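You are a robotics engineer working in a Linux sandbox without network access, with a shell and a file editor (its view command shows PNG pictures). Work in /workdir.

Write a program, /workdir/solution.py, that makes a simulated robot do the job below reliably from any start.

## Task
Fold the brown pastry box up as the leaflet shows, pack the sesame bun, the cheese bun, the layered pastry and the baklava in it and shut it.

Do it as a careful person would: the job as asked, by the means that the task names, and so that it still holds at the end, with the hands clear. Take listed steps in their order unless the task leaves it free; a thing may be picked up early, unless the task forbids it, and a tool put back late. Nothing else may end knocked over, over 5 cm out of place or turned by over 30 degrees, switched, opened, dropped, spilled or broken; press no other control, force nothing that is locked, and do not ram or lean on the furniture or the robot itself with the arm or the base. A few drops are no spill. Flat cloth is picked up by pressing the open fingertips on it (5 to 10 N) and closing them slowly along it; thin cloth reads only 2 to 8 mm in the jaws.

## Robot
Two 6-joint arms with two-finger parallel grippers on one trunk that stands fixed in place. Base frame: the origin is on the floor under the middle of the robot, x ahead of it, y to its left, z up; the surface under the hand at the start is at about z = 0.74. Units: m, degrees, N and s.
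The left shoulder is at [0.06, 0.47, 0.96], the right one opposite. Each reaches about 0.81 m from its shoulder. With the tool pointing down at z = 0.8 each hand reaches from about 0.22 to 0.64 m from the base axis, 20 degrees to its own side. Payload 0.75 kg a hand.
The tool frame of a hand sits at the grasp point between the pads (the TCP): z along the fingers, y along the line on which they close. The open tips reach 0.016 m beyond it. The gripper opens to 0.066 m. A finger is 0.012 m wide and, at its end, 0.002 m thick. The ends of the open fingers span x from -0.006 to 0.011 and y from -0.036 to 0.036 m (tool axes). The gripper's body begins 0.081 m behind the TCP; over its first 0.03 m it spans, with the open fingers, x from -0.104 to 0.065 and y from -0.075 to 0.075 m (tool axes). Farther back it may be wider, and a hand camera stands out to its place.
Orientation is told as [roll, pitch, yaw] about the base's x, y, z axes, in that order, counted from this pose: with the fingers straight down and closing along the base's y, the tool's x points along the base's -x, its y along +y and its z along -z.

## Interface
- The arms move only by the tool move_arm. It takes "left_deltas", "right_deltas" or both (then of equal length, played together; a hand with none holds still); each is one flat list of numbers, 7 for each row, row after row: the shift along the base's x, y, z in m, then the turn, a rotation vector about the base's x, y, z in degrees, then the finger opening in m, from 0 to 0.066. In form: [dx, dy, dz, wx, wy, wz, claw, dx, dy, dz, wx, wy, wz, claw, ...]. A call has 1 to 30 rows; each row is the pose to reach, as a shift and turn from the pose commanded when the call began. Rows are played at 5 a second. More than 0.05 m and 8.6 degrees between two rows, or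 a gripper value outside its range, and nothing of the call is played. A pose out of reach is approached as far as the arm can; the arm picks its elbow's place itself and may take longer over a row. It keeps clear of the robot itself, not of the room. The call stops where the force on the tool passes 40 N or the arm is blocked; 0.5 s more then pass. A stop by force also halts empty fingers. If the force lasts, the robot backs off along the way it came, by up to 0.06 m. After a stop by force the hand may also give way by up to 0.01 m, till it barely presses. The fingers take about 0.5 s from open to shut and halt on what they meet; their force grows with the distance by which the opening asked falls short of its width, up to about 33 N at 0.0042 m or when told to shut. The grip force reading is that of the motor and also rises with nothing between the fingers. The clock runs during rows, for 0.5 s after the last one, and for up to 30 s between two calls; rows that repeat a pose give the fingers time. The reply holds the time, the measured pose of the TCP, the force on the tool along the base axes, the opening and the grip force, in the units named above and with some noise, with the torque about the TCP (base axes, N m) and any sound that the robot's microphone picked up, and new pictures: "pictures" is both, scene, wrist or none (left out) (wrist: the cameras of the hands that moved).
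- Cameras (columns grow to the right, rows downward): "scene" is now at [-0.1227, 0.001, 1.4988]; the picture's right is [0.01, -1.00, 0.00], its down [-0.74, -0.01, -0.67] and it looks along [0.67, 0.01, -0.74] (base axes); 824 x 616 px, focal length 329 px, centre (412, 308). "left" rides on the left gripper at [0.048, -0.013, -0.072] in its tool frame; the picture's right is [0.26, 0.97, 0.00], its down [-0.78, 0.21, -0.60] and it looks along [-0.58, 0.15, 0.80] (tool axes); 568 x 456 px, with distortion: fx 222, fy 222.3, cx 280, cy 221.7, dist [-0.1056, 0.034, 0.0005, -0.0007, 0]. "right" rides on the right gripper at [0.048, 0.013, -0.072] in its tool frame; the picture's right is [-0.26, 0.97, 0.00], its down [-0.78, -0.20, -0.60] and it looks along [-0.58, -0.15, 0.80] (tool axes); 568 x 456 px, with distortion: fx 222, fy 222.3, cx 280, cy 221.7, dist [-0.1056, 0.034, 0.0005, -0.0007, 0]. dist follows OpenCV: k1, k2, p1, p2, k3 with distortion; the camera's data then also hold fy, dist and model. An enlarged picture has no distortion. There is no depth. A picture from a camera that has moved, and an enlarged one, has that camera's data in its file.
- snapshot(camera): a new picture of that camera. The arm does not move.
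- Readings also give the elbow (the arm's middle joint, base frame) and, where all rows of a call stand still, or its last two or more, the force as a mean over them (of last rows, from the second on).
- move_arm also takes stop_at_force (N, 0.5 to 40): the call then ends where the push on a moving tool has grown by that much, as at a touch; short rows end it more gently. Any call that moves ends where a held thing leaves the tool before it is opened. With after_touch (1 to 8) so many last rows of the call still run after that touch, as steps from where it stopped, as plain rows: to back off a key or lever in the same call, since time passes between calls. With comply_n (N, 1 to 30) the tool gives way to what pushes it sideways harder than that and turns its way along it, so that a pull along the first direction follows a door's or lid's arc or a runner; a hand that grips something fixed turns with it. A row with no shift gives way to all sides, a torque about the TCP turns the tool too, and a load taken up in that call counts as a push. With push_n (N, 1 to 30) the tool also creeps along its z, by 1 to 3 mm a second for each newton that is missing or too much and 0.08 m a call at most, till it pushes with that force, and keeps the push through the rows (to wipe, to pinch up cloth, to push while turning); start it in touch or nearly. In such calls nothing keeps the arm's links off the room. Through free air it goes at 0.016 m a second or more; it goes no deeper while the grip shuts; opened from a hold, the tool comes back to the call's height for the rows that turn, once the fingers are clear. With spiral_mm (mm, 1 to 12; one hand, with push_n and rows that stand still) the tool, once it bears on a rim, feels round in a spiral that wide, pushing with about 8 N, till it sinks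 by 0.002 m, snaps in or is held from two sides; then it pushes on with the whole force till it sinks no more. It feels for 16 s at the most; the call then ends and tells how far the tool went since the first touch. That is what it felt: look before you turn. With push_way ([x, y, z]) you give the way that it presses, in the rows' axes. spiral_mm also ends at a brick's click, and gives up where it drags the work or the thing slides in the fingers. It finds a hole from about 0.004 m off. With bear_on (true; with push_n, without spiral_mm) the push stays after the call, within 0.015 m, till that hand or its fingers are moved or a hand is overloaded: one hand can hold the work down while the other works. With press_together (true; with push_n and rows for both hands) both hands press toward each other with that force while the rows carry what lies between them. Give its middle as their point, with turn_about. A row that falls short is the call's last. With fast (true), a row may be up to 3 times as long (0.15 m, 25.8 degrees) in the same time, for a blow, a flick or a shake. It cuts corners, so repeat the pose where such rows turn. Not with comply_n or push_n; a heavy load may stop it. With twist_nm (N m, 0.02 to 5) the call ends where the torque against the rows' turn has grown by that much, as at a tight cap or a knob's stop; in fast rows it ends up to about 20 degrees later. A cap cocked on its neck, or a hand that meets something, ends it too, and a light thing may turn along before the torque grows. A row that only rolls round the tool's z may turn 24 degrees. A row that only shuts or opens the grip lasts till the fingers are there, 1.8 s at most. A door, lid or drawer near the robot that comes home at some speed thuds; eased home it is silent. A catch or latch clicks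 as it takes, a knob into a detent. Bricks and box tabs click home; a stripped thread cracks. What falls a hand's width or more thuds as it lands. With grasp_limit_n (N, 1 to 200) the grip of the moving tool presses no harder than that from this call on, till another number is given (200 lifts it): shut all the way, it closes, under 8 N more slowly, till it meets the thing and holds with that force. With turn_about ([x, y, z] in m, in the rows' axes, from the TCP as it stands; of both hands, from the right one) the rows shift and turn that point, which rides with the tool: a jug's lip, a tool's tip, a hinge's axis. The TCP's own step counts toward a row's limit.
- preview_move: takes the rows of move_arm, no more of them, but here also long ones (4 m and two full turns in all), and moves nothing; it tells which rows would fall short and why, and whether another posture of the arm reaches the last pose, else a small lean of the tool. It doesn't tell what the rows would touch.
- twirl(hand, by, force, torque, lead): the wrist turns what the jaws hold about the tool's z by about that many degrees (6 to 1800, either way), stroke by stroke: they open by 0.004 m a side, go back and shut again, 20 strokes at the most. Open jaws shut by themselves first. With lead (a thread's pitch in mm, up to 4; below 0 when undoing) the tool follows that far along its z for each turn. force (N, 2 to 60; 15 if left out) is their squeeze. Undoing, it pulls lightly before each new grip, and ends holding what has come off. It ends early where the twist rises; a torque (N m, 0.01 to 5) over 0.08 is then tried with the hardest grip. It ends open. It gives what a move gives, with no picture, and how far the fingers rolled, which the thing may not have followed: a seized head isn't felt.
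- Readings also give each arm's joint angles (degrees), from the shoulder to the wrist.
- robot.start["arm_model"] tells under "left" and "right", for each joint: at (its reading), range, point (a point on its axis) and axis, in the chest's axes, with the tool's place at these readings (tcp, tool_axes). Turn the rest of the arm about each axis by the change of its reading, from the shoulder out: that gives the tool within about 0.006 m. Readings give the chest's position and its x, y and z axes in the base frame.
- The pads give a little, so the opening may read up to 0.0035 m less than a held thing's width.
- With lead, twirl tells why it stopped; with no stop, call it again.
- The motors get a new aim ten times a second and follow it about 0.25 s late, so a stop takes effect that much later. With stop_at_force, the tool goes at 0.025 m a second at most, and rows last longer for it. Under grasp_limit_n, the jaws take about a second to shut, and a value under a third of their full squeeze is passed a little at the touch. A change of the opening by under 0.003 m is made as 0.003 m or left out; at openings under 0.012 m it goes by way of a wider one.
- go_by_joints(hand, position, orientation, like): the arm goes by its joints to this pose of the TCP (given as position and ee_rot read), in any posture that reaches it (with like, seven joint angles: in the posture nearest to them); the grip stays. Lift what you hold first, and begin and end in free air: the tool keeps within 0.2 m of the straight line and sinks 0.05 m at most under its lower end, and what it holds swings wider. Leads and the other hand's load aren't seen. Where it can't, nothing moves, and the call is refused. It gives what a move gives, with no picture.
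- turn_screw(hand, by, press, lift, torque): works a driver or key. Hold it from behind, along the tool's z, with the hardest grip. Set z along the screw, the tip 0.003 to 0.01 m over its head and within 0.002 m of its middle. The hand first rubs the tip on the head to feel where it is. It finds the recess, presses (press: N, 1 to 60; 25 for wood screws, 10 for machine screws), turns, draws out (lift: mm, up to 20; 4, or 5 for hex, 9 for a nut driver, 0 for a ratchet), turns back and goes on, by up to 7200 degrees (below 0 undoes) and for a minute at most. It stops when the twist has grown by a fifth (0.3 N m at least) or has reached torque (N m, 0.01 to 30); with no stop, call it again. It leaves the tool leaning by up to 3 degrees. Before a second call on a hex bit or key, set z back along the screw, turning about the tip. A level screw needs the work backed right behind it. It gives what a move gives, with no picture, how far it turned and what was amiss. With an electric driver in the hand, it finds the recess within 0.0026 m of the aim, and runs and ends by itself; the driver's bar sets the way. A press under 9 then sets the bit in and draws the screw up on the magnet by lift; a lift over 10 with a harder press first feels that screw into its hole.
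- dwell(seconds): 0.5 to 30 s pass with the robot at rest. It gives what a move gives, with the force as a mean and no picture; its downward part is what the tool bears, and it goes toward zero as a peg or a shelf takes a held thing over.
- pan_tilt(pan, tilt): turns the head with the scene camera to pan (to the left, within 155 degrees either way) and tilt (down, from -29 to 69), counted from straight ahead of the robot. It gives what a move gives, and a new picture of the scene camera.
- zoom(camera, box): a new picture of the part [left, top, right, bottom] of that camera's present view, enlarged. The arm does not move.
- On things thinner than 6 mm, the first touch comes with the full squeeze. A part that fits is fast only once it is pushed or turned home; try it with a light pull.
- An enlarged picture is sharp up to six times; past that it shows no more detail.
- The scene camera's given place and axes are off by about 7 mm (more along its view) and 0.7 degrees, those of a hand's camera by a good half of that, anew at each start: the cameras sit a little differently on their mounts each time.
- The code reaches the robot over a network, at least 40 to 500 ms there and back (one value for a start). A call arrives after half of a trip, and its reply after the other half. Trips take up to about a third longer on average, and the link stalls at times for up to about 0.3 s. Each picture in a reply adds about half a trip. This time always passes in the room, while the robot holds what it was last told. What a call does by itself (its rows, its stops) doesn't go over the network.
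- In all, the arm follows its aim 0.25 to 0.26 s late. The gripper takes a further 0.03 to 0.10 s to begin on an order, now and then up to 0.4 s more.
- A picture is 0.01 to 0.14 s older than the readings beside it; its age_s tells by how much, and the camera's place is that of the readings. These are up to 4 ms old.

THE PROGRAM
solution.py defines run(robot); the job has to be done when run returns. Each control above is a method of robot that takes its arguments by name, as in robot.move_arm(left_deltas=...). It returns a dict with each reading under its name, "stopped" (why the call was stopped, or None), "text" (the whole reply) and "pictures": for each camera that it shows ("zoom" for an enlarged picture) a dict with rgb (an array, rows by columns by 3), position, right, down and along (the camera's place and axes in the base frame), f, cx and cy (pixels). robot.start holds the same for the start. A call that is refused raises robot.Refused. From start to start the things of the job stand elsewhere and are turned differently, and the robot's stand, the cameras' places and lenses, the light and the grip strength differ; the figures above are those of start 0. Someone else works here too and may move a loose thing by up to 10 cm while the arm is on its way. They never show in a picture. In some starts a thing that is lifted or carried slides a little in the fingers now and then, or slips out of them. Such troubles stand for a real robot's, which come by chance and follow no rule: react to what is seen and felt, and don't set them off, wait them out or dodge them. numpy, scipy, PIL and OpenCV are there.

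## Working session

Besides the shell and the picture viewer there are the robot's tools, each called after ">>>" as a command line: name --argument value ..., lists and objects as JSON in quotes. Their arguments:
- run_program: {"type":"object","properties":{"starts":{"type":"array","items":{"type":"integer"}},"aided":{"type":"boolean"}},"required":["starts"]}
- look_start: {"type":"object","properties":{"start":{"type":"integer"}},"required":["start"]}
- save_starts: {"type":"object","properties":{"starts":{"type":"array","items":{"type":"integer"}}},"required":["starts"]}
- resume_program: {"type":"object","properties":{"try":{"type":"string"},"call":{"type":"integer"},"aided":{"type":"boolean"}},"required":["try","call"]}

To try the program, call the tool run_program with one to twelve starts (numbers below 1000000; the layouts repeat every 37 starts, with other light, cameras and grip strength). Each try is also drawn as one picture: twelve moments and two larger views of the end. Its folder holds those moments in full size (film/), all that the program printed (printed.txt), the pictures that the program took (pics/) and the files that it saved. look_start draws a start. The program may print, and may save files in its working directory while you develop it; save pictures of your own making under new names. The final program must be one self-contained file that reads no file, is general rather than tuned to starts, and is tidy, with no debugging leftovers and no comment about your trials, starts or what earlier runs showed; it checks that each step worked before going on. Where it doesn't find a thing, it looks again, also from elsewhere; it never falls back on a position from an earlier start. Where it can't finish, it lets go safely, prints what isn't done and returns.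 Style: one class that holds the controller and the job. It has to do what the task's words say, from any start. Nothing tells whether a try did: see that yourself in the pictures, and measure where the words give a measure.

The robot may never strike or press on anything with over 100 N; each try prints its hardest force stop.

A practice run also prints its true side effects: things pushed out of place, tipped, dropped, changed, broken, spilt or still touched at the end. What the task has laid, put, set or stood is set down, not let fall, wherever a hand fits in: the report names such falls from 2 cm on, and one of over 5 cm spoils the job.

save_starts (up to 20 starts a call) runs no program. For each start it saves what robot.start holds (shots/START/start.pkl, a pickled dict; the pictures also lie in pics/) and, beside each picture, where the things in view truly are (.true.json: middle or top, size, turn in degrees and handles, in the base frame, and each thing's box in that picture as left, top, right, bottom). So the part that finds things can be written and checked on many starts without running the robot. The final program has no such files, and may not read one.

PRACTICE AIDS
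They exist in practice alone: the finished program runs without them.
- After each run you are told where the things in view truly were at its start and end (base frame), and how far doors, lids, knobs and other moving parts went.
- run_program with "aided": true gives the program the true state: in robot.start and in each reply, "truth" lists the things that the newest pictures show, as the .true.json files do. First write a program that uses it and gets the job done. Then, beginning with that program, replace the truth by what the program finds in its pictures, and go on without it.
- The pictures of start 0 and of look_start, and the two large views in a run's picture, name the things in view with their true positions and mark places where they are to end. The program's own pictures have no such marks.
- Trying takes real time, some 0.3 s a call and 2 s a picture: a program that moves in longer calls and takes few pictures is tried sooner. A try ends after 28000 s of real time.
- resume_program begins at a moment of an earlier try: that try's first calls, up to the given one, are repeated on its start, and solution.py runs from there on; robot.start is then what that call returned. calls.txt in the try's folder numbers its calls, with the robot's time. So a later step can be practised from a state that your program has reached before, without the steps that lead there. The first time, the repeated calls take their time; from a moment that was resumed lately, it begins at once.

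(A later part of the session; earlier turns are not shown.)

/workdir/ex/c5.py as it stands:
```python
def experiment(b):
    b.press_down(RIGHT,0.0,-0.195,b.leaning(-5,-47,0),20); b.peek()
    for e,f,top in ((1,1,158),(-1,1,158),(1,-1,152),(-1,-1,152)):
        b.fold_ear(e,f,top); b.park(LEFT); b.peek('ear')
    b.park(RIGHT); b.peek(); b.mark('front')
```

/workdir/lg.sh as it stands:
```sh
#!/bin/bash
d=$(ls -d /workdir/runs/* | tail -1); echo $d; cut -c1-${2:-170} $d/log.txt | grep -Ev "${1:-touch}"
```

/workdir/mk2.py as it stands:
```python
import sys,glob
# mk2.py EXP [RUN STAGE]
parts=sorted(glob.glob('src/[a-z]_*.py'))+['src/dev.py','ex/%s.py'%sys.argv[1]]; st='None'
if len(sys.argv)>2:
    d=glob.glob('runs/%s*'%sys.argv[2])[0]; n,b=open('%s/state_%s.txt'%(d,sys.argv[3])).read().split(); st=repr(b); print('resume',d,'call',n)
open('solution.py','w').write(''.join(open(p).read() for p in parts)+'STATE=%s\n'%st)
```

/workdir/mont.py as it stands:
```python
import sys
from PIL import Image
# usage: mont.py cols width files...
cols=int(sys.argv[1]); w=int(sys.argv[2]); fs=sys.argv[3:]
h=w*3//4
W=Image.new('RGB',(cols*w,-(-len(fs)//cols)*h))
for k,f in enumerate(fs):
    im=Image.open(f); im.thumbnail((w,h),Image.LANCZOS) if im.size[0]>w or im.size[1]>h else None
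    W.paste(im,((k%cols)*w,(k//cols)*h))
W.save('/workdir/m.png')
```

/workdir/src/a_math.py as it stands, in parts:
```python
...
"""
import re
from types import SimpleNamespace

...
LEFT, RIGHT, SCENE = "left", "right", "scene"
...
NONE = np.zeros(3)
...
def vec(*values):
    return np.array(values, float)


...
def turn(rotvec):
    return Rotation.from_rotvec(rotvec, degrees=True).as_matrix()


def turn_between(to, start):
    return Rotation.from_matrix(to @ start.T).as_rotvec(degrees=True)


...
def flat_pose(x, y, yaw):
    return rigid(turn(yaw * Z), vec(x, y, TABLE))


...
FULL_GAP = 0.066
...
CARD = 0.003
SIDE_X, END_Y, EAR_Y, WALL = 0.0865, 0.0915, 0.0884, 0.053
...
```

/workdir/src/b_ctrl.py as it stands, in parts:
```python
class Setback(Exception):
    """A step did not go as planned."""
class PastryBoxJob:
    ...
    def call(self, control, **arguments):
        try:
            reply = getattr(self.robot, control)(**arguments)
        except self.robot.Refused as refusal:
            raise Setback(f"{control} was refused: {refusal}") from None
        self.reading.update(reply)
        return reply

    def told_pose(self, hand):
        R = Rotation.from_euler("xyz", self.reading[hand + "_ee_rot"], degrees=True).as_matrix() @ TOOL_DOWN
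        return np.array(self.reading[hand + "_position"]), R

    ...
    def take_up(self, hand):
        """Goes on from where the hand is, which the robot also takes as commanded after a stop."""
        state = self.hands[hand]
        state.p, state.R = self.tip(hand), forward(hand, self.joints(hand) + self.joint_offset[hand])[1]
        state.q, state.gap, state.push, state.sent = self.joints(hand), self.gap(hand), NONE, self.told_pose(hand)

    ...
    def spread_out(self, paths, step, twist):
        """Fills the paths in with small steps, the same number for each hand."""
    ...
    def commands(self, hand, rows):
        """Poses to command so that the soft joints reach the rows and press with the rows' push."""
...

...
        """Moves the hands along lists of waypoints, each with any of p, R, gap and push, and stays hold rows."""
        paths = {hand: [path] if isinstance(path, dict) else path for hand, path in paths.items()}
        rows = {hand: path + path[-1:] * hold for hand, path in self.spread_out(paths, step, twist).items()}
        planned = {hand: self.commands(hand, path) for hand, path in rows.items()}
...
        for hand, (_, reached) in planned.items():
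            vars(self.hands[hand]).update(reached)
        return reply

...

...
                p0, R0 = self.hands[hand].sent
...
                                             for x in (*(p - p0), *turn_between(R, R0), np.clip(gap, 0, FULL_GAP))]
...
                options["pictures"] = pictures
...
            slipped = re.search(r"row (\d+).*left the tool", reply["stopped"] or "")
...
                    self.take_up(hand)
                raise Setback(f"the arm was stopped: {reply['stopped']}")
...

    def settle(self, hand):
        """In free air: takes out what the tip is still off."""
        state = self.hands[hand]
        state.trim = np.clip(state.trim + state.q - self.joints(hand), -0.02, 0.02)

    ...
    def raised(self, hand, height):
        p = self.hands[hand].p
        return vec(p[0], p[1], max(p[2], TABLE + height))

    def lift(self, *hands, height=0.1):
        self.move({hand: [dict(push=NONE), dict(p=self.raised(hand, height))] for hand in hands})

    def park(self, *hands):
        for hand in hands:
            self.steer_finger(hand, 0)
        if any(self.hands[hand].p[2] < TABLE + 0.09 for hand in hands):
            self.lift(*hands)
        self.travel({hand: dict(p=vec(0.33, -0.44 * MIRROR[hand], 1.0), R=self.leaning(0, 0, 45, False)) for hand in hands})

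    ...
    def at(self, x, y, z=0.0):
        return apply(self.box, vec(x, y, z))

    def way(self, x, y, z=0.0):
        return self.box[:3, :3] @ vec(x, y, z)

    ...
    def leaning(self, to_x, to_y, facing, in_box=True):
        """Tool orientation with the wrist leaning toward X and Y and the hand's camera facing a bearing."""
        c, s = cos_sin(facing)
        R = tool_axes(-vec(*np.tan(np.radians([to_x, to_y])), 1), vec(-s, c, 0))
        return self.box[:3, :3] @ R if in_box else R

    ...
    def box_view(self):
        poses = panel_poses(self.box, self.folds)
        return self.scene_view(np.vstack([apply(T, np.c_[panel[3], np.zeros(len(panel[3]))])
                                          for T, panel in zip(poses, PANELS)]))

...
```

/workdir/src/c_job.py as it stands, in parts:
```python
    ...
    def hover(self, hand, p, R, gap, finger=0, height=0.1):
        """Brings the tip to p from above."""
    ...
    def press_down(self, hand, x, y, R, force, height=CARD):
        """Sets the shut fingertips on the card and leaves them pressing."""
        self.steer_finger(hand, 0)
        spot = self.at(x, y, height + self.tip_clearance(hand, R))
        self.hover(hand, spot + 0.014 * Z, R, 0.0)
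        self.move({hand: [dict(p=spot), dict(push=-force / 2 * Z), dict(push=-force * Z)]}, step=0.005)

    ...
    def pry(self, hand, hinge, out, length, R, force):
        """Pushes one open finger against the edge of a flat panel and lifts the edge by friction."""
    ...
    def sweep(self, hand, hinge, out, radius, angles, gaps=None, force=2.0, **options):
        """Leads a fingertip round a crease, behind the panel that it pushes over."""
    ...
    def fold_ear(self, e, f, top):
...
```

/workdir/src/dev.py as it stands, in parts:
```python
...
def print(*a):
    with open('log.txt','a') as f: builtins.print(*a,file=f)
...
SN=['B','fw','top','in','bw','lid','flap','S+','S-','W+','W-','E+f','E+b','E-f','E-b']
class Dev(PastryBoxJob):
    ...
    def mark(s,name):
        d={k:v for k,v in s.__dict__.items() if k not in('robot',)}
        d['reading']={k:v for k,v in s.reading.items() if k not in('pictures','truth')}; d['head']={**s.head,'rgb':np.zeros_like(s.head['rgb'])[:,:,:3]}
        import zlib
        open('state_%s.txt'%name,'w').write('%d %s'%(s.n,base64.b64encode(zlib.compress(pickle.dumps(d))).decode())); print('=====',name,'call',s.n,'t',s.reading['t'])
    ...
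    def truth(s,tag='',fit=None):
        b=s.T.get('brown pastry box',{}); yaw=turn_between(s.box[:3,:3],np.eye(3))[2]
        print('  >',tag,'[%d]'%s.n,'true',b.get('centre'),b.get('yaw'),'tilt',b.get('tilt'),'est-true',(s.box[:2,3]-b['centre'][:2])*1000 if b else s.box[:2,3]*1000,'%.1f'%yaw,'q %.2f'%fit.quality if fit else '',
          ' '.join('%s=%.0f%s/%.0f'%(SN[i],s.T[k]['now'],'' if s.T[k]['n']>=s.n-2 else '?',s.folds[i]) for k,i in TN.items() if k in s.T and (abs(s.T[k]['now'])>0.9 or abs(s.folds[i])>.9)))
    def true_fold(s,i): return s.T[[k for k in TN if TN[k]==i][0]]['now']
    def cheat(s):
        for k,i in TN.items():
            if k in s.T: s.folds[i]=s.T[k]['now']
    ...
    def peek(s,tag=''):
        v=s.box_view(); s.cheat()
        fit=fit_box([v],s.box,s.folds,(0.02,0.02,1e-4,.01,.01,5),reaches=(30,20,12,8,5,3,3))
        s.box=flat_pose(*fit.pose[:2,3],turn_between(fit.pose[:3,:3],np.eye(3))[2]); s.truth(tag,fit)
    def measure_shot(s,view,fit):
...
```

>>> resume_program --try "runs/026_start7" --call 91 --aided true

```text
start 7: the program ran to its end; ended at 257 s after 9 calls; force stops 0; side effects: pastry box inner is still touched; pastry box right back ear is still touched; picture: runs/027_start7/film.png
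truly, at the start (base frame, m): brown pastry box middle [0.502, 0.209, 0.741], turned 5.0 degrees; sesame bun middle [0.556, -0.139, 0.759], turned 137.0 degrees; brown pastry box inside top [0.502, 0.211, 0.743], turned 5.0 degrees; cheese bun middle [0.425, -0.159, 0.759], turned 137.0 degrees; layered pastry middle [0.496, -0.083, 0.757], turned 137.0 degrees; baklava middle [0.484, -0.215, 0.756], turned 137.0 degrees; brown pastry box left front ear middle [0.401, 0.082, 0.741], turned to -0.0 degrees (shut 90.0, open 0.0); brown pastry box left side middle [0.39, 0.199, 0.741], turned to 0.0 degrees (shut 90.0, open 0.0); brown pastry box front wall middle [0.514, 0.092, 0.741], turned to -0.0 degrees (shut 90.0, open 0.0); brown pastry box wall top middle [0.517, 0.062, 0.741], turned to -0.0 degrees (shut 90.0, open 0.0); brown pastry box inner wall middle [0.519, 0.033, 0.741], turned to -0.0 degrees (shut 90.0, open 0.0); brown pastry box left back ear middle [0.379, 0.316, 0.741], turned to 0.0 degrees (shut 90.0, open 0.0); pastry pan middle [0.49, -0.149, 0.744], turned 137.0 degrees; brown pastry box back wall middle [0.491, 0.327, 0.741], turned to -0.0 degrees (shut 90.0, open 0.0); brown pastry box right front ear middle [0.626, 0.103, 0.741], turned to -0.0 degrees (shut 90.0, open 0.0); brown pastry box right side middle [0.615, 0.22, 0.741], turned to 0.0 degrees (shut 90.0, open 0.0)
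truly, at the end (base frame, m): brown pastry box middle [0.361, 0.174, 0.743], turned 1.0 degrees; sesame bun middle [0.556, -0.139, 0.759], turned 137.0 degrees; brown pastry box inside top [0.361, 0.176, 0.745], turned 1.0 degrees; cheese bun middle [0.425, -0.159, 0.759], turned 137.0 degrees; layered pastry middle [0.496, -0.083, 0.757], turned 137.0 degrees; baklava middle [0.484, -0.215, 0.756], turned 137.0 degrees; brown pastry box right back ear middle [0.439, 0.237, 0.772], turned to 154.0 degrees (shut 90.0, open 0.0); brown pastry box inner wall middle [0.364, -0.004, 0.741], turned to 0.8 degrees (shut 90.0, open 0.0); brown pastry box right side middle [0.453, 0.175, 0.77], turned to 79.1 degrees (shut 90.0, open 0.0); brown pastry box wall top middle [0.364, 0.026, 0.742], turned to 0.5 degrees (shut 90.0, open 0.0); brown pastry box front wall middle [0.363, 0.056, 0.742], turned to -0.9 degrees (shut 90.0, open 0.0); brown pastry box back wall middle [0.359, 0.292, 0.744], turned to -0.9 degrees (shut 90.0, open 0.0); brown pastry box right front ear middle [0.455, 0.058, 0.769], turned to 0.0 degrees (shut 90.0, open 0.0); brown pastry box left front ear middle [0.269, 0.055, 0.768], turned to 0.0 degrees (shut 90.0, open 0.0); pastry pan middle [0.49, -0.149, 0.744], turned 137.0 degrees; brown pastry box left side middle [0.268, 0.172, 0.769], turned to 74.3 degrees (shut 90.0, open 0.0)
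truly, parts that move: brown pastry box left front ear turns from 90 (shut) to 0 (open) degrees: -0 at the start, -0 to -0 on the way, 0 at the end; brown pastry box left side turns from 90 (shut) to 0 (open) degrees: 0 at the start, 0 to 131.9 on the way, 74.3 at the end; brown pastry box front wall turns from 90 (shut) to 0 (open) degrees: -0 at the start, -0.9 to 0.1 on the way, -0.9 at the end; brown pastry box wall top turns from 90 (shut) to 0 (open) degrees: -0 at the start, -0.1 to 0.5 on the way, 0.5 at the end; brown pastry box inner wall turns from 90 (shut) to 0 (open) degrees: -0 at the start, -0 to 0.8 on the way, 0.8 at the end; brown pastry box left back ear turns from 90 (shut) to 0 (open) degrees: 0 at the start, 0 to 0 on the way, 0 at the end; brown pastry box back wall turns from 90 (shut) to 0 (open) degrees: -0 at the start, -0.9 to -0 on the way, -0.9 at the end; brown pastry box right front ear turns from 90 (shut) to 0 (open) degrees: -0 at the start, -0 to -0 on the way, 0 at the end
```

```bash
cd /workdir && ./lg.sh '^shot|hover|press_down|drag' 200
```

```text
/workdir/runs/027_start7
  >  [95] true [0.361, 0.174, 0.742] 1.0 tilt 0 est-true [ 2.7 -1.7] 0.2 q 0.91 S+=75/75 S-=74/74
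[98] fold_ear:810 l B [ 79.9 123.9  32.7] err [-0.4  0.2 -1.1] F [-0.9  0.9  1.8] g 4.6 q [ 25  33  97  -1  57 -50]
  > fork [98] true [0.361, 0.174, 0.742] 1.0 tilt 0 est-true [ 2.7 -1.7] 0.2  S+=82/75 S-=74?/74 E+b=18/0
STOPPED stopped in row 8 (left hand): the held thing left the tool; the commanded pose is now the measured one []
[100] fold_ear:816 l B [74.9 51.1 33.6] err [0. 0. 0.] F [ 1.3 -0.7  0. ] g 5.1 q [ 33  36  91  -2  58 103]
Traceback (most recent call last):
  File "solution.py", line 885, in run
    try: experiment(b)
         ~~~~~~~~~~^^^
  File "solution.py", line 890, in experiment
    b.fold_ear(e,f,top); b.park(LEFT); b.peek('ear')
    ~~~~~~~~~~^^^^^^^^^
  File "solution.py", line 816, in fold_ear
    self.move({LEFT: path}, twist=8.2, hold=16, pictures="wrist")
    ~~~~~~~~~^^^^^^^^^^^^^^^^^^^^^^^^^^^^^^^^^^^^^^^^^^^^^^^^^^^^
  File "solution.py", line 851, in move
    try: return super().move(paths,**kw)
                ~~~~~~~~~~~~^^^^^^^^^^^^
  File "solution.py", line 510, in move
    raise Setback(f"the arm was stopped: {reply['stopped']}")
<run_path>.Setback: the arm was stopped: stopped in row 8 (left hand): the held thing left the tool; the commanded pose is now the measured one
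```

```bash
cd /workdir && python3 - <<'E'
p='src/b_ctrl.py'; s=open(p).read()
a=s.index("    def move(self, paths"); b=s.index("    def settle(self")
s=s[:a]+'''    def move(self, paths, step=0.03, twist=7, hold=0, **options):
        """Moves the hands along lists of waypoints, each with any of p, R, gap and push, and stays hold rows."""
        paths = {hand: [path] if isinstance(path, dict) else path for hand, path in paths.items()}
        rows = {hand: path + path[-1:] * hold for hand, path in self.spread_out(paths, step, twist).items()}
        planned = {hand: self.commands(hand, path) for hand, path in rows.items()}
        reply = self.play([dict(zip(rows, poses)) for poses in zip(*(poses for poses, _ in planned.values()))], **options)
        for hand, (_, reached) in planned.items():
            vars(self.hands[hand]).update(reached)
        return reply

    def within_limits(self, goals):
        """The commands with more of them in between wherever a step is longer than the robot allows."""
        rows = [{hand: self.hands[hand].sent for hand in goals[0]}]
        for goal in goals:
            legs = {hand: (p, R, goal[hand][0] - p, turn_between(goal[hand][1], R)) for hand, (p, R, *_) in rows[-1].items()}
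            count = 1 + int(max(max(np.linalg.norm(leg[2]) / 0.048, np.linalg.norm(leg[3]) / 8.3) for leg in legs.values()))
            rows += [{hand: (p + shift * share, turn(twist * share) @ R, goal[hand][2])
                      for hand, (p, R, shift, twist) in legs.items()} for share in np.arange(1, count + 1) / count]
        return rows[1:]

    def play(self, goals, pictures=None, carrying=False, **options):
        """Sends the commands; card that slips from between the fingers halts the robot but is no reason to end."""
        while goals:
            goals = self.within_limits(goals)
            batch, goals = goals[:30], goals[30:]
            for hand in batch[0]:
                p0, R0 = self.hands[hand].sent
                options[hand + "_deltas"] = [float(x) for p, R, gap in (row[hand] for row in batch)
                                             for x in (*(p - p0), *turn_between(R, R0), np.clip(gap, 0, FULL_GAP))]
            if pictures and not goals:
                options["pictures"] = pictures
            reply = self.call("move_arm", **options)
            slipped = re.search(r"row (\\d+).*left the tool", reply["stopped"] or "")
            if slipped and not carrying:
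                goals = batch[int(slipped[1]) - 1:] + goals
            elif reply["stopped"] or "short" in reply["text"]:
                for hand in batch[0]:
                    self.take_up(hand)
                raise Setback(f"the arm was stopped: {reply['stopped']}")
            for hand in batch[0]:
                self.hands[hand].sent = self.told_pose(hand) if slipped else batch[-1][hand][:2]
        return reply

'''+s[b:]
open(p,'w').write(s)
p='src/a_math.py'; s=open(p).read()
s=s.replace('from types import SimpleNamespace','import re\nfrom types import SimpleNamespace'); open(p,'w').write(s)
E
sed -i 's/(1,1,160),(-1,1,160),(1,-1,152),(-1,-1,152)/(1,1,158),(-1,1,158),(1,-1,152),(-1,-1,152)/' ex/c5.py; python3 mk2.py c5 026 ears
```

```text
resume runs/026_start7 call 91
```

>>> resume_program --try "runs/026_start7" --call 91 --aided true

```text
start 7: the program ran to its end; ended at 346 s after 39 calls; force stops 0; side effects: pastry box inner is still touched; pastry box left side is still touched; picture: runs/028_start7/film.png
truly, at the start (base frame, m): brown pastry box middle [0.502, 0.209, 0.741], turned 5.0 degrees; sesame bun middle [0.556, -0.139, 0.759], turned 137.0 degrees; brown pastry box inside top [0.502, 0.211, 0.743], turned 5.0 degrees; cheese bun middle [0.425, -0.159, 0.759], turned 137.0 degrees; layered pastry middle [0.496, -0.083, 0.757], turned 137.0 degrees; baklava middle [0.484, -0.215, 0.756], turned 137.0 degrees; brown pastry box left front ear middle [0.401, 0.082, 0.741], turned to -0.0 degrees (shut 90.0, open 0.0); brown pastry box left side middle [0.39, 0.199, 0.741], turned to 0.0 degrees (shut 90.0, open 0.0); brown pastry box front wall middle [0.514, 0.092, 0.741], turned to -0.0 degrees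 (shut 90.0, open 0.0); brown pastry box wall top middle [0.517, 0.062, 0.741], turned to -0.0 degrees (shut 90.0, open 0.0); brown pastry box inner wall middle [0.519, 0.033, 0.741], turned to -0.0 degrees (shut 90.0, open 0.0); brown pastry box left back ear middle [0.379, 0.316, 0.741], turned to 0.0 degrees (shut 90.0, open 0.0); pastry pan middle [0.49, -0.149, 0.744], turned 137.0 degrees; brown pastry box back wall middle [0.491, 0.327, 0.741], turned to -0.0 degrees (shut 90.0, open 0.0); brown pastry box right front ear middle [0.626, 0.103, 0.741], turned to -0.0 degrees (shut 90.0, open 0.0); brown pastry box right side middle [0.615, 0.22, 0.741], turned to 0.0 degrees (shut 90.0, open 0.0)
truly, at the end (base frame, m): brown pastry box middle [0.297, -0.295, 0.875], turned 27.0 degrees; sesame bun middle [0.556, -0.139, 0.759], turned 137.0 degrees; brown pastry box inside top [0.296, -0.293, 0.876], turned 27.0 degrees; cheese bun middle [0.425, -0.159, 0.759], turned 137.0 degrees; layered pastry middle [0.496, -0.083, 0.757], turned 137.0 degrees; baklava middle [0.484, -0.215, 0.756], turned 137.0 degrees; brown pastry box inner wall middle [0.335, -0.429, 0.985], turned to 2.3 degrees (shut 90.0, open 0.0); brown pastry box wall top middle [0.33, -0.408, 0.965], turned to 2.4 degrees (shut 90.0, open 0.0); brown pastry box front wall middle [0.324, -0.386, 0.946], turned to 3.1 degrees (shut 90.0, open 0.0); brown pastry box right front ear middle [0.361, -0.321, 0.971], turned to 83.9 degrees (shut 90.0, open 0.0); brown pastry box left front ear middle [0.249, -0.379, 0.94], turned to 84.1 degrees (shut 90.0, open 0.0); brown pastry box right side middle [0.368, -0.242, 0.917], turned to 73.1 degrees (shut 90.0, open 0.0); brown pastry box left side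 middle [0.205, -0.324, 0.874], turned to 77.1 degrees (shut 90.0, open 0.0); brown pastry box left back ear middle [0.207, -0.24, 0.834], turned to 88.7 degrees (shut 90.0, open 0.0); brown pastry box right back ear middle [0.319, -0.181, 0.864], turned to 86.0 degrees (shut 90.0, open 0.0); brown pastry box back wall middle [0.268, -0.203, 0.808], turned to 4.5 degrees (shut 90.0, open 0.0)
truly, parts that move: brown pastry box left front ear turns from 90 (shut) to 0 (open) degrees: -0 at the start, -0 to 147.5 on the way, 84.1 at the end; brown pastry box left side turns from 90 (shut) to 0 (open) degrees: 0 at the start, 0 to 79 on the way, 77.1 at the end; brown pastry box front wall turns from 90 (shut) to 0 (open) degrees: -0 at the start, -1 to 3.1 on the way, 3.1 at the end; brown pastry box wall top turns from 90 (shut) to 0 (open) degrees: -0 at the start, -0.1 to 2.4 on the way, 2.4 at the end; brown pastry box inner wall turns from 90 (shut) to 0 (open) degrees: -0 at the start, -0 to 2.3 on the way, 2.3 at the end; brown pastry box left back ear turns from 90 (shut) to 0 (open) degrees: 0 at the start, 0 to 155.8 on the way, 88.7 at the end; brown pastry box back wall turns from 90 (shut) to 0 (open) degrees: -0 at the start, -1 to 4.6 on the way, 4.5 at the end; brown pastry box right front ear turns from 90 (shut) to 0 (open) degrees: -0 at the start, -0 to 147.3 on the way, 83.9 at the end
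```

```bash
cd /workdir && ./lg.sh '^shot|hover|press_down|drag' 200
```

```text
/workdir/runs/028_start7
  >  [95] true [0.361, 0.174, 0.742] 1.0 tilt 0 est-true [ 2.6 -1.7] 0.1 q 0.90 S+=75/75 S-=74/74
[98] fold_ear:821 l B [ 82.2 124.   33.1] err [ 1.9  0.2 -0.7] F [1.6 0.3 1.8] g 4.6 q [ 25  33  97  -1  57 -51]
  > fork [98] true [0.361, 0.174, 0.742] 1.0 tilt 0 est-true [ 2.6 -1.7] 0.1  S+=80/75 S-=74?/74 E+b=15/0
[100] fold_ear:827 l B [75.4 52.6 33.9] err [ 0.4 -1.8  0.1] F [-3.4  2.7  0.6] g 5.1 q [ 33  36  91  -2  58 101]
  > held [100] true [0.361, 0.174, 0.743] 1.0 tilt 0 est-true [ 2.6 -1.7] 0.1  bw=-1/0 S+=78/75 S-=74/74 E+b=152/0
[101] fold_ear:830 l B [54.5 87.4 98.4] err [ 2.3 -0.5  2.9] F [-0.2  0.1 -1.8] g 20.5 q [31 24 99 -2 62 32]
  > ear [103] true [0.361, 0.174, 0.742] 1.0 tilt 0 est-true [ 2.7 -1.5] 0.1 q 0.90 S+=74/74 S-=74/74 E+b=87/87
[106] fold_ear:821 l B [-81.8 125.2  32.2] err [-1.4  1.4 -1.6] F [-1.2  0.8  0.7] g 5.1 q [ 42  10 139 -14  28 127]
  > fork [106] true [0.361, 0.174, 0.742] 1.0 tilt 0 est-true [ 2.7 -1.5] 0.1  S+=74?/74 S-=79/74 E+b=87?/87 E-b=15/0
[108] fold_ear:827 l B [-74.7  51.3  34.2] err [ 0.3 -3.2  0.4] F [ 2.8 -3.4 -3.1] g 4.8 q [ 50  18 126  -9  35 -12]
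  > held [108] true [0.363, 0.174, 0.742] 0.0 tilt 0 est-true [ 0.7 -1.5] 0.1  S+=74/74 S-=76/74 E+b=87/87 E-b=156/0
[109] fold_ear:830 l B [-49.8  84.6  99.8] err [ 2.4 -3.3  4.3] F [ 0.1 -0.8 -3. ] g 20.0 q [ 43   7 125  -8  46  46]
  > ear [111] true [0.363, 0.174, 0.742] 0.0 tilt 0 est-true [ 2.1 -1. ] -0.5 q 0.83 S+=74/74 S-=73/73 E+b=87/87 E-b=90/90
[114] fold_ear:821 l B [  79.1 -121.8   28. ] err [-1.3  2.  -5.9] F [ 1.4 -1.3  1.4] g 5.7 q [ 47  62  41   0  83 122]
  > fork [114] true [0.363, 0.174, 0.742] 0.0 tilt 0 est-true [ 2.1 -1. ] -0.5  S+=83/74 S-=73/73 E+f=23/0 E+b=87/87 E-b=90/90
[116] fold_ear:827 l B [ 75.3 -53.4  32.7] err [ 3.7  2.7 -1.5] F [-4.6  3.7  1.2] g 5.3 q [ 43  48  68  -2  69 -19]
  > held [116] true [0.363, 0.174, 0.742] 0.0 tilt 0 est-true [ 2.1 -1. ] -0.5  S+=77/74 S-=73/73 E+f=147/0 E+b=87/87 E-b=90/90
[117] fold_ear:830 l B [ 54.6 -87.5  93.5] err [ 2.4  2.5 -2. ] F [ 1.1  0.  -1.9] g 20.0 q [47 44 62 -1 78 50]
  > ear [119] true [0.363, 0.174, 0.742] 0.0 tilt 0 est-true [ 2.1 -0.8] -0.7 q 0.84 S+=73/73 S-=73/73 E+f=84/84 E+b=87/87 E-b=89/89
[122] fold_ear:821 l B [ -79.2 -122.2   31.5] err [ 1.1  1.6 -2.4] F [-1.  -0.5  0.9] g 5.3 q [ 66  37  90 -12  52  -4]
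  > fork [122] true [0.363, 0.174, 0.742] 0.0 tilt 0 est-true [ 2.1 -0.8] -0.7  S+=73/73 S-=79/73 E+f=84/84 E+b=87/87 E-f=13/0 E-b=89/89
[124] fold_ear:827 l B [-69.4 -54.9  35.5] err [2.2 1.2 1.4] F [ 2.1 -3.5 -0.2] g 5.3 q [ 59  28 105 -10  45 126]
  > held [124] true [0.363, 0.175, 0.742] 0.0 tilt 0 est-true [ 2.1 -1.8] -0.7  S+=73/73 S-=76/73 E+f=84/84 E+b=87?/87 E-f=147/0 E-b=89/89
[125] fold_ear:830 l B [-51.4 -90.   97.8] err [0.8 0.  2.3] F [ 0.1  0.5 -2.3] g 19.8 q [60 28 92 -8 59 60]
  > ear [127] true [0.363, 0.175, 0.742] 0.0 tilt 0 est-true [ 2.3 -1.8] -0.5 q 0.88 S+=73/73 S-=74/74 E+f=84/84 E+b=86/86 E-f=84/84 E-b=89/89
  >  [130] true [0.297, -0.295, 0.875] 27.0 tilt 39 est-true [ 72.4 476.8] 2.2 q 0.10 fw=3/3 top=2/2 in=2/2 bw=4/4 lid=3/3 S+=73/73 S-=77/77 E+f=84/84 E+b=86/86 E-f=84/84 E-b=89/89
===== front call 130 t 345.9
```

```bash
cd /workdir && ls runs/028_start7/film runs/028_start7/pics | tr '\n' ' '; tail -5 runs/028_start7/calls.txt | cut -c1-200; grep press_down runs/028_start7/log.txt | cut -c1-200; python3 mont.py 3 530 runs/028_start7/pics/095_zoom.png runs/028_start7/pics/127_zoom.png $(ls runs/028_start7/film/* | tail -1)
```

```text
runs/028_start7/film: 00_230s.png 01_243s.png 02_243s.png 03_258s.png 04_273s.png 05_290s.png 06_290s.png 07_307s.png 08_325s.png 09_343s.png 10_343s.png 11_346s.png  runs/028_start7/pics: 128_zoom.json 128_zoom.png 132_left.json 132_left.png 134_left.json 134_left.png 138_zoom.json 138_zoom.png 141_left.json 141_left.png 144_left.json 144_left.png 148_zoom.json 148_zoom.png 151_left.json 151_left.png 154_left.json 154_left.png 157_zoom.json 157_zoom.png 160_left.json 160_left.png 163_left.json 163_left.png 166_zoom.json 166_zoom.png 170_zoom.json 170_zoom.png 126 340.5 s move_arm
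127 340.7 s zoom
128 342.6 s move_arm
129 345.9 s move_arm
130 346.2 s zoom
[94] press_down:735 r B [   0.8 -196.1    5.5] err [ 0.8 -1.1  0.6] F [-3.1 -5.2 22.8] g 0.0 q [ 46  43 104  97  27 -48]Traceback (most recent call last):
  File "/workdir/mont.py", line 8, in <module>
    im=Image.open(f); im.thumbnail((w,h),Image.LANCZOS) if im.size[0]>w or im.size[1]>h else None
    fp = builtins.open(filename, "rb")
FileNotFoundError: [Errno 2] No such file or directory: 'runs/028_start7/pics/095_zoom.png'
```

View /workdir/m.png

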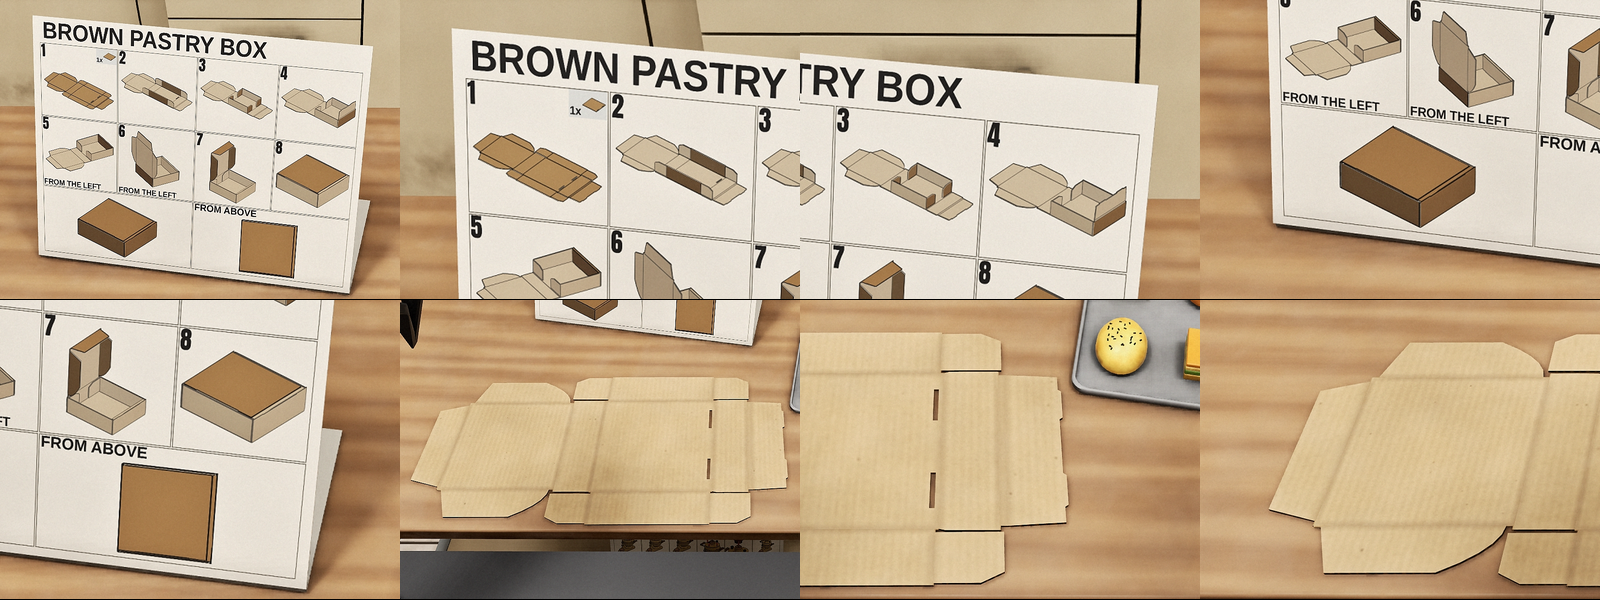

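```bash
cd /workdir && python3 mont.py 3 530 runs/028_start7/pics/128_zoom.png runs/028_start7/pics/166_zoom.png runs/028_start7/film/11_346s.png
```

```text
(no output)
```

View /workdir/m.png

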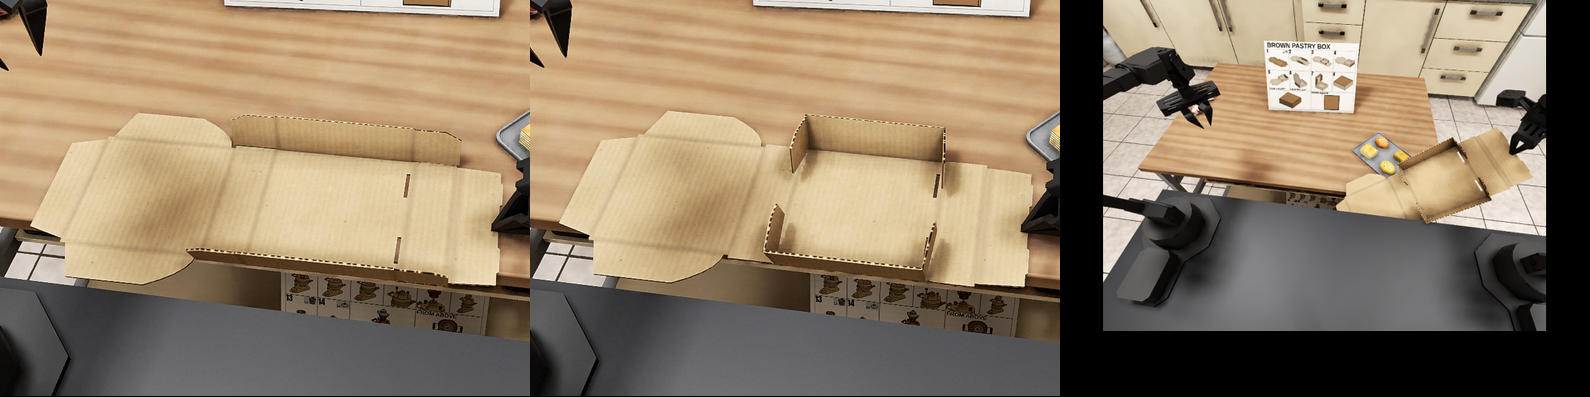

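```bash
cd /workdir && python3 - <<'E'
p='src/c_job.py'; s=open(p).read()
s+='''
    def rolled(self, outward, sideways):
        """Tool that closes across the front wall, leaning out from the wall and along it."""
        return self.box[:3, :3] @ turn(outward * X) @ turn(sideways * Y) @ self.leaning(0, 0, 0, False)

    def raise_front(self):
        for force in (9, 12, 15, 15):
            if self.pry(RIGHT, vec(0, -0.148, 0), -Y, 0.0555, self.rolled(8, 0), force):
                break
            self.peek('pry failed')
        else:
            raise Setback("the front wall could not be lifted")
        self.peek('pried')
        for y, z, lean in ((-0.172, 0.033, 16), (-0.15, 0.028, 24), (-0.128, 0.024, 28)):
            self.move({RIGHT: dict(p=self.at(0, y, z), R=self.rolled(lean, 0), push=self.way(0, 2))}, step=0.012)
            self.peek()
        self.sweep(RIGHT, vec(0, -END_Y, 0), -Y, 0.04, np.linspace(45, 100, 7), force=3, hold=15)
        self.peek('held')
        self.sweep(RIGHT, vec(0, -END_Y, 0), -Y, 0.042, (85, 70, 60), force=0)
        self.move({RIGHT: dict(p=self.at(0, -0.16, 0.125))})

    def roll_inner_wall(self):
        side = -25
        self.hover(RIGHT, self.at(0, -0.16, 0.05), self.rolled(48, side), 0.0, -1, height=0.14)
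        self.move({RIGHT: dict(p=self.at(0, -0.128, 0.028))})
        self.sweep(RIGHT, vec(0, -END_Y, 0), -Y, 0.039, np.linspace(50, 90, 5), force=2)
        self.peek('up')
        behind = -END_Y - CARD / 2
        for lean, gap, z in ((52, 0.03, 0.04), (52, 0.056, 0.04), (35, 0.054, 0.04), (18, 0.051, 0.04), (3, 0.046, 0.038),
                             (0, 0.036, 0.027), (0, 0.024, 0.02), (0, 0.014, 0.018), (0, 0.008, 0.018)):
            self.move({RIGHT: dict(p=self.at(0, behind, z), R=self.rolled(lean, side), gap=gap)}, step=0.005, twist=6, hold=1)
            self.peek()
        self.move({RIGHT: dict(gap=0.025, push=NONE)}, hold=2)
        self.lift(RIGHT)
'''
open(p,'w').write(s)
p='src/b_ctrl.py'; s=open(p).read()
s=s.replace('''        self.move({hand: [dict(push=NONE), dict(p=self.raised(hand, height))] for hand in hands})
''','''        """Takes the hands straight up, with the jaws a little open so that no card comes along."""
        self.move({hand: [dict(push=NONE), dict(p=self.raised(hand, height), gap=max(self.hands[hand].gap, 0.012))]
                   for hand in hands})
''')
open(p,'w').write(s)
p='src/dev.py'; s=open(p).read()
s=s.replace("v=s.box_view(); s.cheat()\n","v=s.box_view(); s.cheat()\n        b=s.T.get('brown pastry box',{})\n")
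s=s.replace("        s.box=flat_pose(*fit.pose[:2,3],turn_between(fit.pose[:3,:3],np.eye(3))[2]); s.truth(tag,fit)","        if fit.quality>.5: s.box=flat_pose(*fit.pose[:2,3],turn_between(fit.pose[:3,:3],np.eye(3))[2])\n        s.truth(tag,fit)")
s=s.replace("'%s=%.0f%s/%.0f'%(SN[i],s.T[k]['now'],'' if s.T[k]['n']>=s.n-2 else '?',s.folds[i])","'%s=%.0f%s%s'%(SN[i],s.T[k]['now'],'' if s.T[k]['n']>=s.n-2 else '?','' if s.T[k]['now']==s.folds[i] else '/%.0f'%s.folds[i])")
open(p,'w').write(s)
E
cat > ex/c5.py <<'E'
def experiment(b):
    b.quiet=True
    b.press_down(RIGHT,0.0,-0.178,b.leaning(-5,-45,0),12); b.peek()
    for e,f,top in ((1,1,160),(-1,1,160),(1,-1,154),(-1,-1,154)):
        b.fold_ear(e,f,top)
    b.park(LEFT,RIGHT); b.peek(); b.quiet=False
    b.press_down(LEFT,0,0.04,b.leaning(0,25,90),20); b.peek(); b.mark('front')
    b.raise_front(); b.peek('raised'); b.mark('roll')
    b.roll_inner_wall(); b.park(LEFT,RIGHT); b.peek('done'); b.mark('back')
E
python3 mk2.py c5 026 ears
```

```text
resume runs/026_start7 call 91
```

>>> resume_program --try "runs/026_start7" --call 91 --aided true

```text
start 7: the program ran to its end; ended at 388 s after 63 calls; force stops 0; side effects: none; picture: runs/029_start7/film.png
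truly, at the start (base frame, m): brown pastry box middle [0.502, 0.209, 0.741], turned 5.0 degrees; sesame bun middle [0.556, -0.139, 0.759], turned 137.0 degrees; brown pastry box inside top [0.502, 0.211, 0.743], turned 5.0 degrees; cheese bun middle [0.425, -0.159, 0.759], turned 137.0 degrees; layered pastry middle [0.496, -0.083, 0.757], turned 137.0 degrees; baklava middle [0.484, -0.215, 0.756], turned 137.0 degrees; brown pastry box left front ear middle [0.401, 0.082, 0.741], turned to -0.0 degrees (shut 90.0, open 0.0); brown pastry box left side middle [0.39, 0.199, 0.741], turned to 0.0 degrees (shut 90.0, open 0.0); brown pastry box front wall middle [0.514, 0.092, 0.741], turned to -0.0 degrees (shut 90.0, open 0.0); brown pastry box wall top middle [0.517, 0.062, 0.741], turned to -0.0 degrees (shut 90.0, open 0.0); brown pastry box inner wall middle [0.519, 0.033, 0.741], turned to -0.0 degrees (shut 90.0, open 0.0); brown pastry box left back ear middle [0.379, 0.316, 0.741], turned to 0.0 degrees (shut 90.0, open 0.0); pastry pan middle [0.49, -0.149, 0.744], turned 137.0 degrees; brown pastry box back wall middle [0.491, 0.327, 0.741], turned to -0.0 degrees (shut 90.0, open 0.0); brown pastry box right front ear middle [0.626, 0.103, 0.741], turned to -0.0 degrees (shut 90.0, open 0.0); brown pastry box right side middle [0.615, 0.22, 0.741], turned to 0.0 degrees (shut 90.0, open 0.0)
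truly, at the end (base frame, m): brown pastry box middle [0.371, -0.146, 0.065], turned 10.0 degrees; sesame bun middle [0.556, -0.139, 0.759], turned 137.0 degrees; cheese bun middle [0.425, -0.159, 0.759], turned 137.0 degrees; layered pastry middle [0.496, -0.083, 0.757], turned 137.0 degrees; baklava middle [0.484, -0.215, 0.756], turned 137.0 degrees; pastry pan middle [0.49, -0.149, 0.744], turned 137.0 degrees
truly, parts that move: brown pastry box left front ear turns from 90 (shut) to 0 (open) degrees: -0 at the start, -0 to 150.8 on the way, 86.9 at the end; brown pastry box left side turns from 90 (shut) to 0 (open) degrees: 0 at the start, 0 to 79.7 on the way, 74.9 at the end; brown pastry box front wall turns from 90 (shut) to 0 (open) degrees: -0 at the start, -1.1 to 1.9 on the way, 1.9 at the end; brown pastry box wall top turns from 90 (shut) to 0 (open) degrees: -0 at the start, -0.1 to 1 on the way, 1 at the end; brown pastry box inner wall turns from 90 (shut) to 0 (open) degrees: -0 at the start, -0 to 0.9 on the way, 0.9 at the end; brown pastry box left back ear turns from 90 (shut) to 0 (open) degrees: 0 at the start, 0 to 156.7 on the way, 89.9 at the end; brown pastry box back wall turns from 90 (shut) to 0 (open) degrees: -0 at the start, -0.9 to 0.2 on the way, 0.1 at the end; brown pastry box right front ear turns from 90 (shut) to 0 (open) degrees: -0 at the start, -0 to 148.4 on the way, 84.3 at the end
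```

```bash
cd /workdir && ./lg.sh '^shot|hover|press_down|drag|fork|pry.* l B' 190
```

```text
/workdir/runs/029_start7
  >  [95] true [0.361, 0.174, 0.742] 1.0 tilt 0 est-true [ 2.5 -1.5] 0.1 q 0.88 S+=75 S-=74
  > held [100] true [0.361, 0.174, 0.743] 1.0 tilt 0 est-true [ 2.5 -1.5] 0.1  S+=78/75 S-=74 E+b=155/0
  > held [106] true [0.363, 0.175, 0.742] 0.0 tilt 0 est-true [ 0.5 -2.5] 0.1  fw=-1/-0 S+=74/75 S-=76/74 E+b=88/90 E-b=157/0
  > held [112] true [0.365, 0.175, 0.741] 0.0 tilt 0 est-true [-1.5 -2.5] 0.1  S+=78/75 S-=73/74 E+f=148/0 E+b=88/90 E-b=90/90
  > held [118] true [0.363, 0.175, 0.742] 0.0 tilt 0 est-true [ 0.5 -2.5] 0.1  fw=-1/-0 S+=75 S-=76/74 E+f=84/86 E+b=88?/90 E-f=151/0 E-b=90/90
  >  [122] true [0.369, -0.134, 0.061] 12.0 tilt 5 est-true [ -5.5 306.5] 0.1 q 0.11 fw=2 top=1 S+=75 S-=75 E+f=84 E+b=88 E-f=87 E-b=90
  >  [126] true [0.371, -0.146, 0.065] 10.0 tilt 12 est-true [ -7.5 318.5] 0.1 q 0.14 fw=2? top=1? S+=75? S-=75? E+f=84? E+b=88? E-f=87? E-b=90?
===== front call 126 t 341.1
[129] pry:768 r B [ -15.7 -187.5    2.4] err [-15.7  16.    2.2] F [-3.7 -6.6  3.8] g 66.0 q [59 52 66  3 53 53]
[130] pry:778 r B [ -27.2 -160.7   47. ] err [-11.5  13.8   8.9] F [-3.3 -7.1  0.3] g 66.0 q [62 51 60  2 60 57]
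[131] pry:781 r B [   2.4 -216.4   51.2] err [ 2.4 -0.9  0.9] F [ 5.1  7.  -1. ] g 66.0 q [56 45 70  2 57 52]
  > pry failed [133] true [0.371, -0.146, 0.065] 10.0 tilt 12 est-true [ -7.5 318.5] 0.1 q 0.15 fw=2? top=1? S+=75? S-=75? E+f=84? E+b=88? E-f=87? E-b=90?
[136] pry:768 r B [ -29.5 -175.9    3.4] err [-29.5  27.6   3.1] F [-4.6 -4.7  1.8] g 66.0 q [61 52 66  3 52 53]
[137] pry:778 r B [ -47.  -146.5   45.7] err [-17.5  16.4   6.6] F [-3.3 -7.3  0.2] g 66.0 q [64 52 58  1 60 59]
[138] pry:781 r B [  -1.7 -213.5   53.5] err [-1.7  2.   3.2] F [ 4.2  5.6 -1.7] g 66.0 q [57 45 70  2 57 52]
  > pry failed [140] true [0.371, -0.146, 0.065] 10.0 tilt 12 est-true [ -7.5 318.5] 0.1 q 0.14 fw=2? top=1? S+=75? S-=75? E+f=84? E+b=88? E-f=87? E-b=90?
[143] pry:768 r B [ -30.8 -169.1    6.7] err [-30.8  34.4   6.4] F [-3.2 -6.2  1.4] g 66.0 q [61 52 65  3 52 53]
[144] pry:778 r B [ -46.4 -141.1   49.1] err [-15.5  15.    6.7] F [-2.8 -6.  -0.5] g 66.0 q [65 53 55  1 62 60]
[145] pry:781 r B [   1.3 -214.5   53.3] err [1.3 1.  3.1] F [ 4.2  5.4 -1.5] g 66.0 q [56 45 70  2 57 53]
  > pry failed [147] true [0.371, -0.146, 0.065] 10.0 tilt 12 est-true [ -7.5 318.5] 0.1 q 0.14 fw=2? top=1? S+=75? S-=75? E+f=84? E+b=88? E-f=87? E-b=90?
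[150] pry:768 r B [ -34.1 -170.     3.5] err [-34.1  33.5   3.3] F [-3.  -4.7  0.9] g 66.0 q [62 52 66  3 52 54]
[151] pry:778 r B [ -51.5 -141.7   42.8] err [-17.4  15.3   3.5] F [-4.5 -6.8  0.5] g 66.0 q [65 53 56  1 61 60]
[152] pry:781 r B [   0.7 -214.8   51.6] err [0.7 0.7 1.3] F [ 5.1  6.6 -1.2] g 66.0 q [56 45 70  2 57 53]
  > pry failed [154] true [0.371, -0.146, 0.065] 10.0 tilt 12 est-true [ -7.5 318.5] 0.1 q 0.14 fw=2? top=1? S+=75? S-=75? E+f=84? E+b=88? E-f=87? E-b=90?
Traceback (most recent call last):
  File "solution.py", line 934, in run
    try: experiment(b)
         ~~~~~~~~~~^^^
  File "solution.py", line 943, in experiment
    b.raise_front(); b.peek('raised'); b.mark('roll')
    ~~~~~~~~~~~~~^^
  File "solution.py", line 845, in raise_front
    raise Setback("the front wall could not be lifted")
<run_path>.Setback: the front wall could not be lifted
```

```bash
cd /workdir && ls runs/029_start7/film; sed -n 119,124p runs/029_start7/calls.txt; python3 - <<'E'
from PIL import Image
import glob
a=Image.open('runs/028_start7/pics/166_zoom.png'); print(a.size)
b=Image.open('runs/028_start7/film/11_346s.png'); print(b.size)
c=Image.open('runs/028_start7/film.png'); print(c.size)
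W=Image.new('RGB',(1500,600))
W.paste(a.crop((a.size[0]*.8,a.size[1]*.38,a.size[0],a.size[1]*.7)).resize((500,600),Image.LANCZOS),(0,0))
W.paste(b.crop((b.size[0]*.75,b.size[1]*.25,b.size[0],b.size[1]*.65)).resize((500,600),Image.LANCZOS),(500,0))
d=Image.open('runs/028_start7/pics/170_zoom.png'); W.paste(d.resize((500,374)),(1000,0))
W.save('m.png')
E
```

```text
00_230s.png
01_243s.png
02_258s.png
03_258s.png
04_278s.png
05_293s.png
06_312s.png
07_330s.png
08_349s.png
09_349s.png
10_369s.png
11_388s.png
119 328.3 s move_arm
120 330.0 s move_arm
121 334.6 s move_arm
122 334.8 s zoom
123 337.8 s move_arm
124 339.3 s move_arm
(824, 616)
(640, 400)
(1280, 1000)
```

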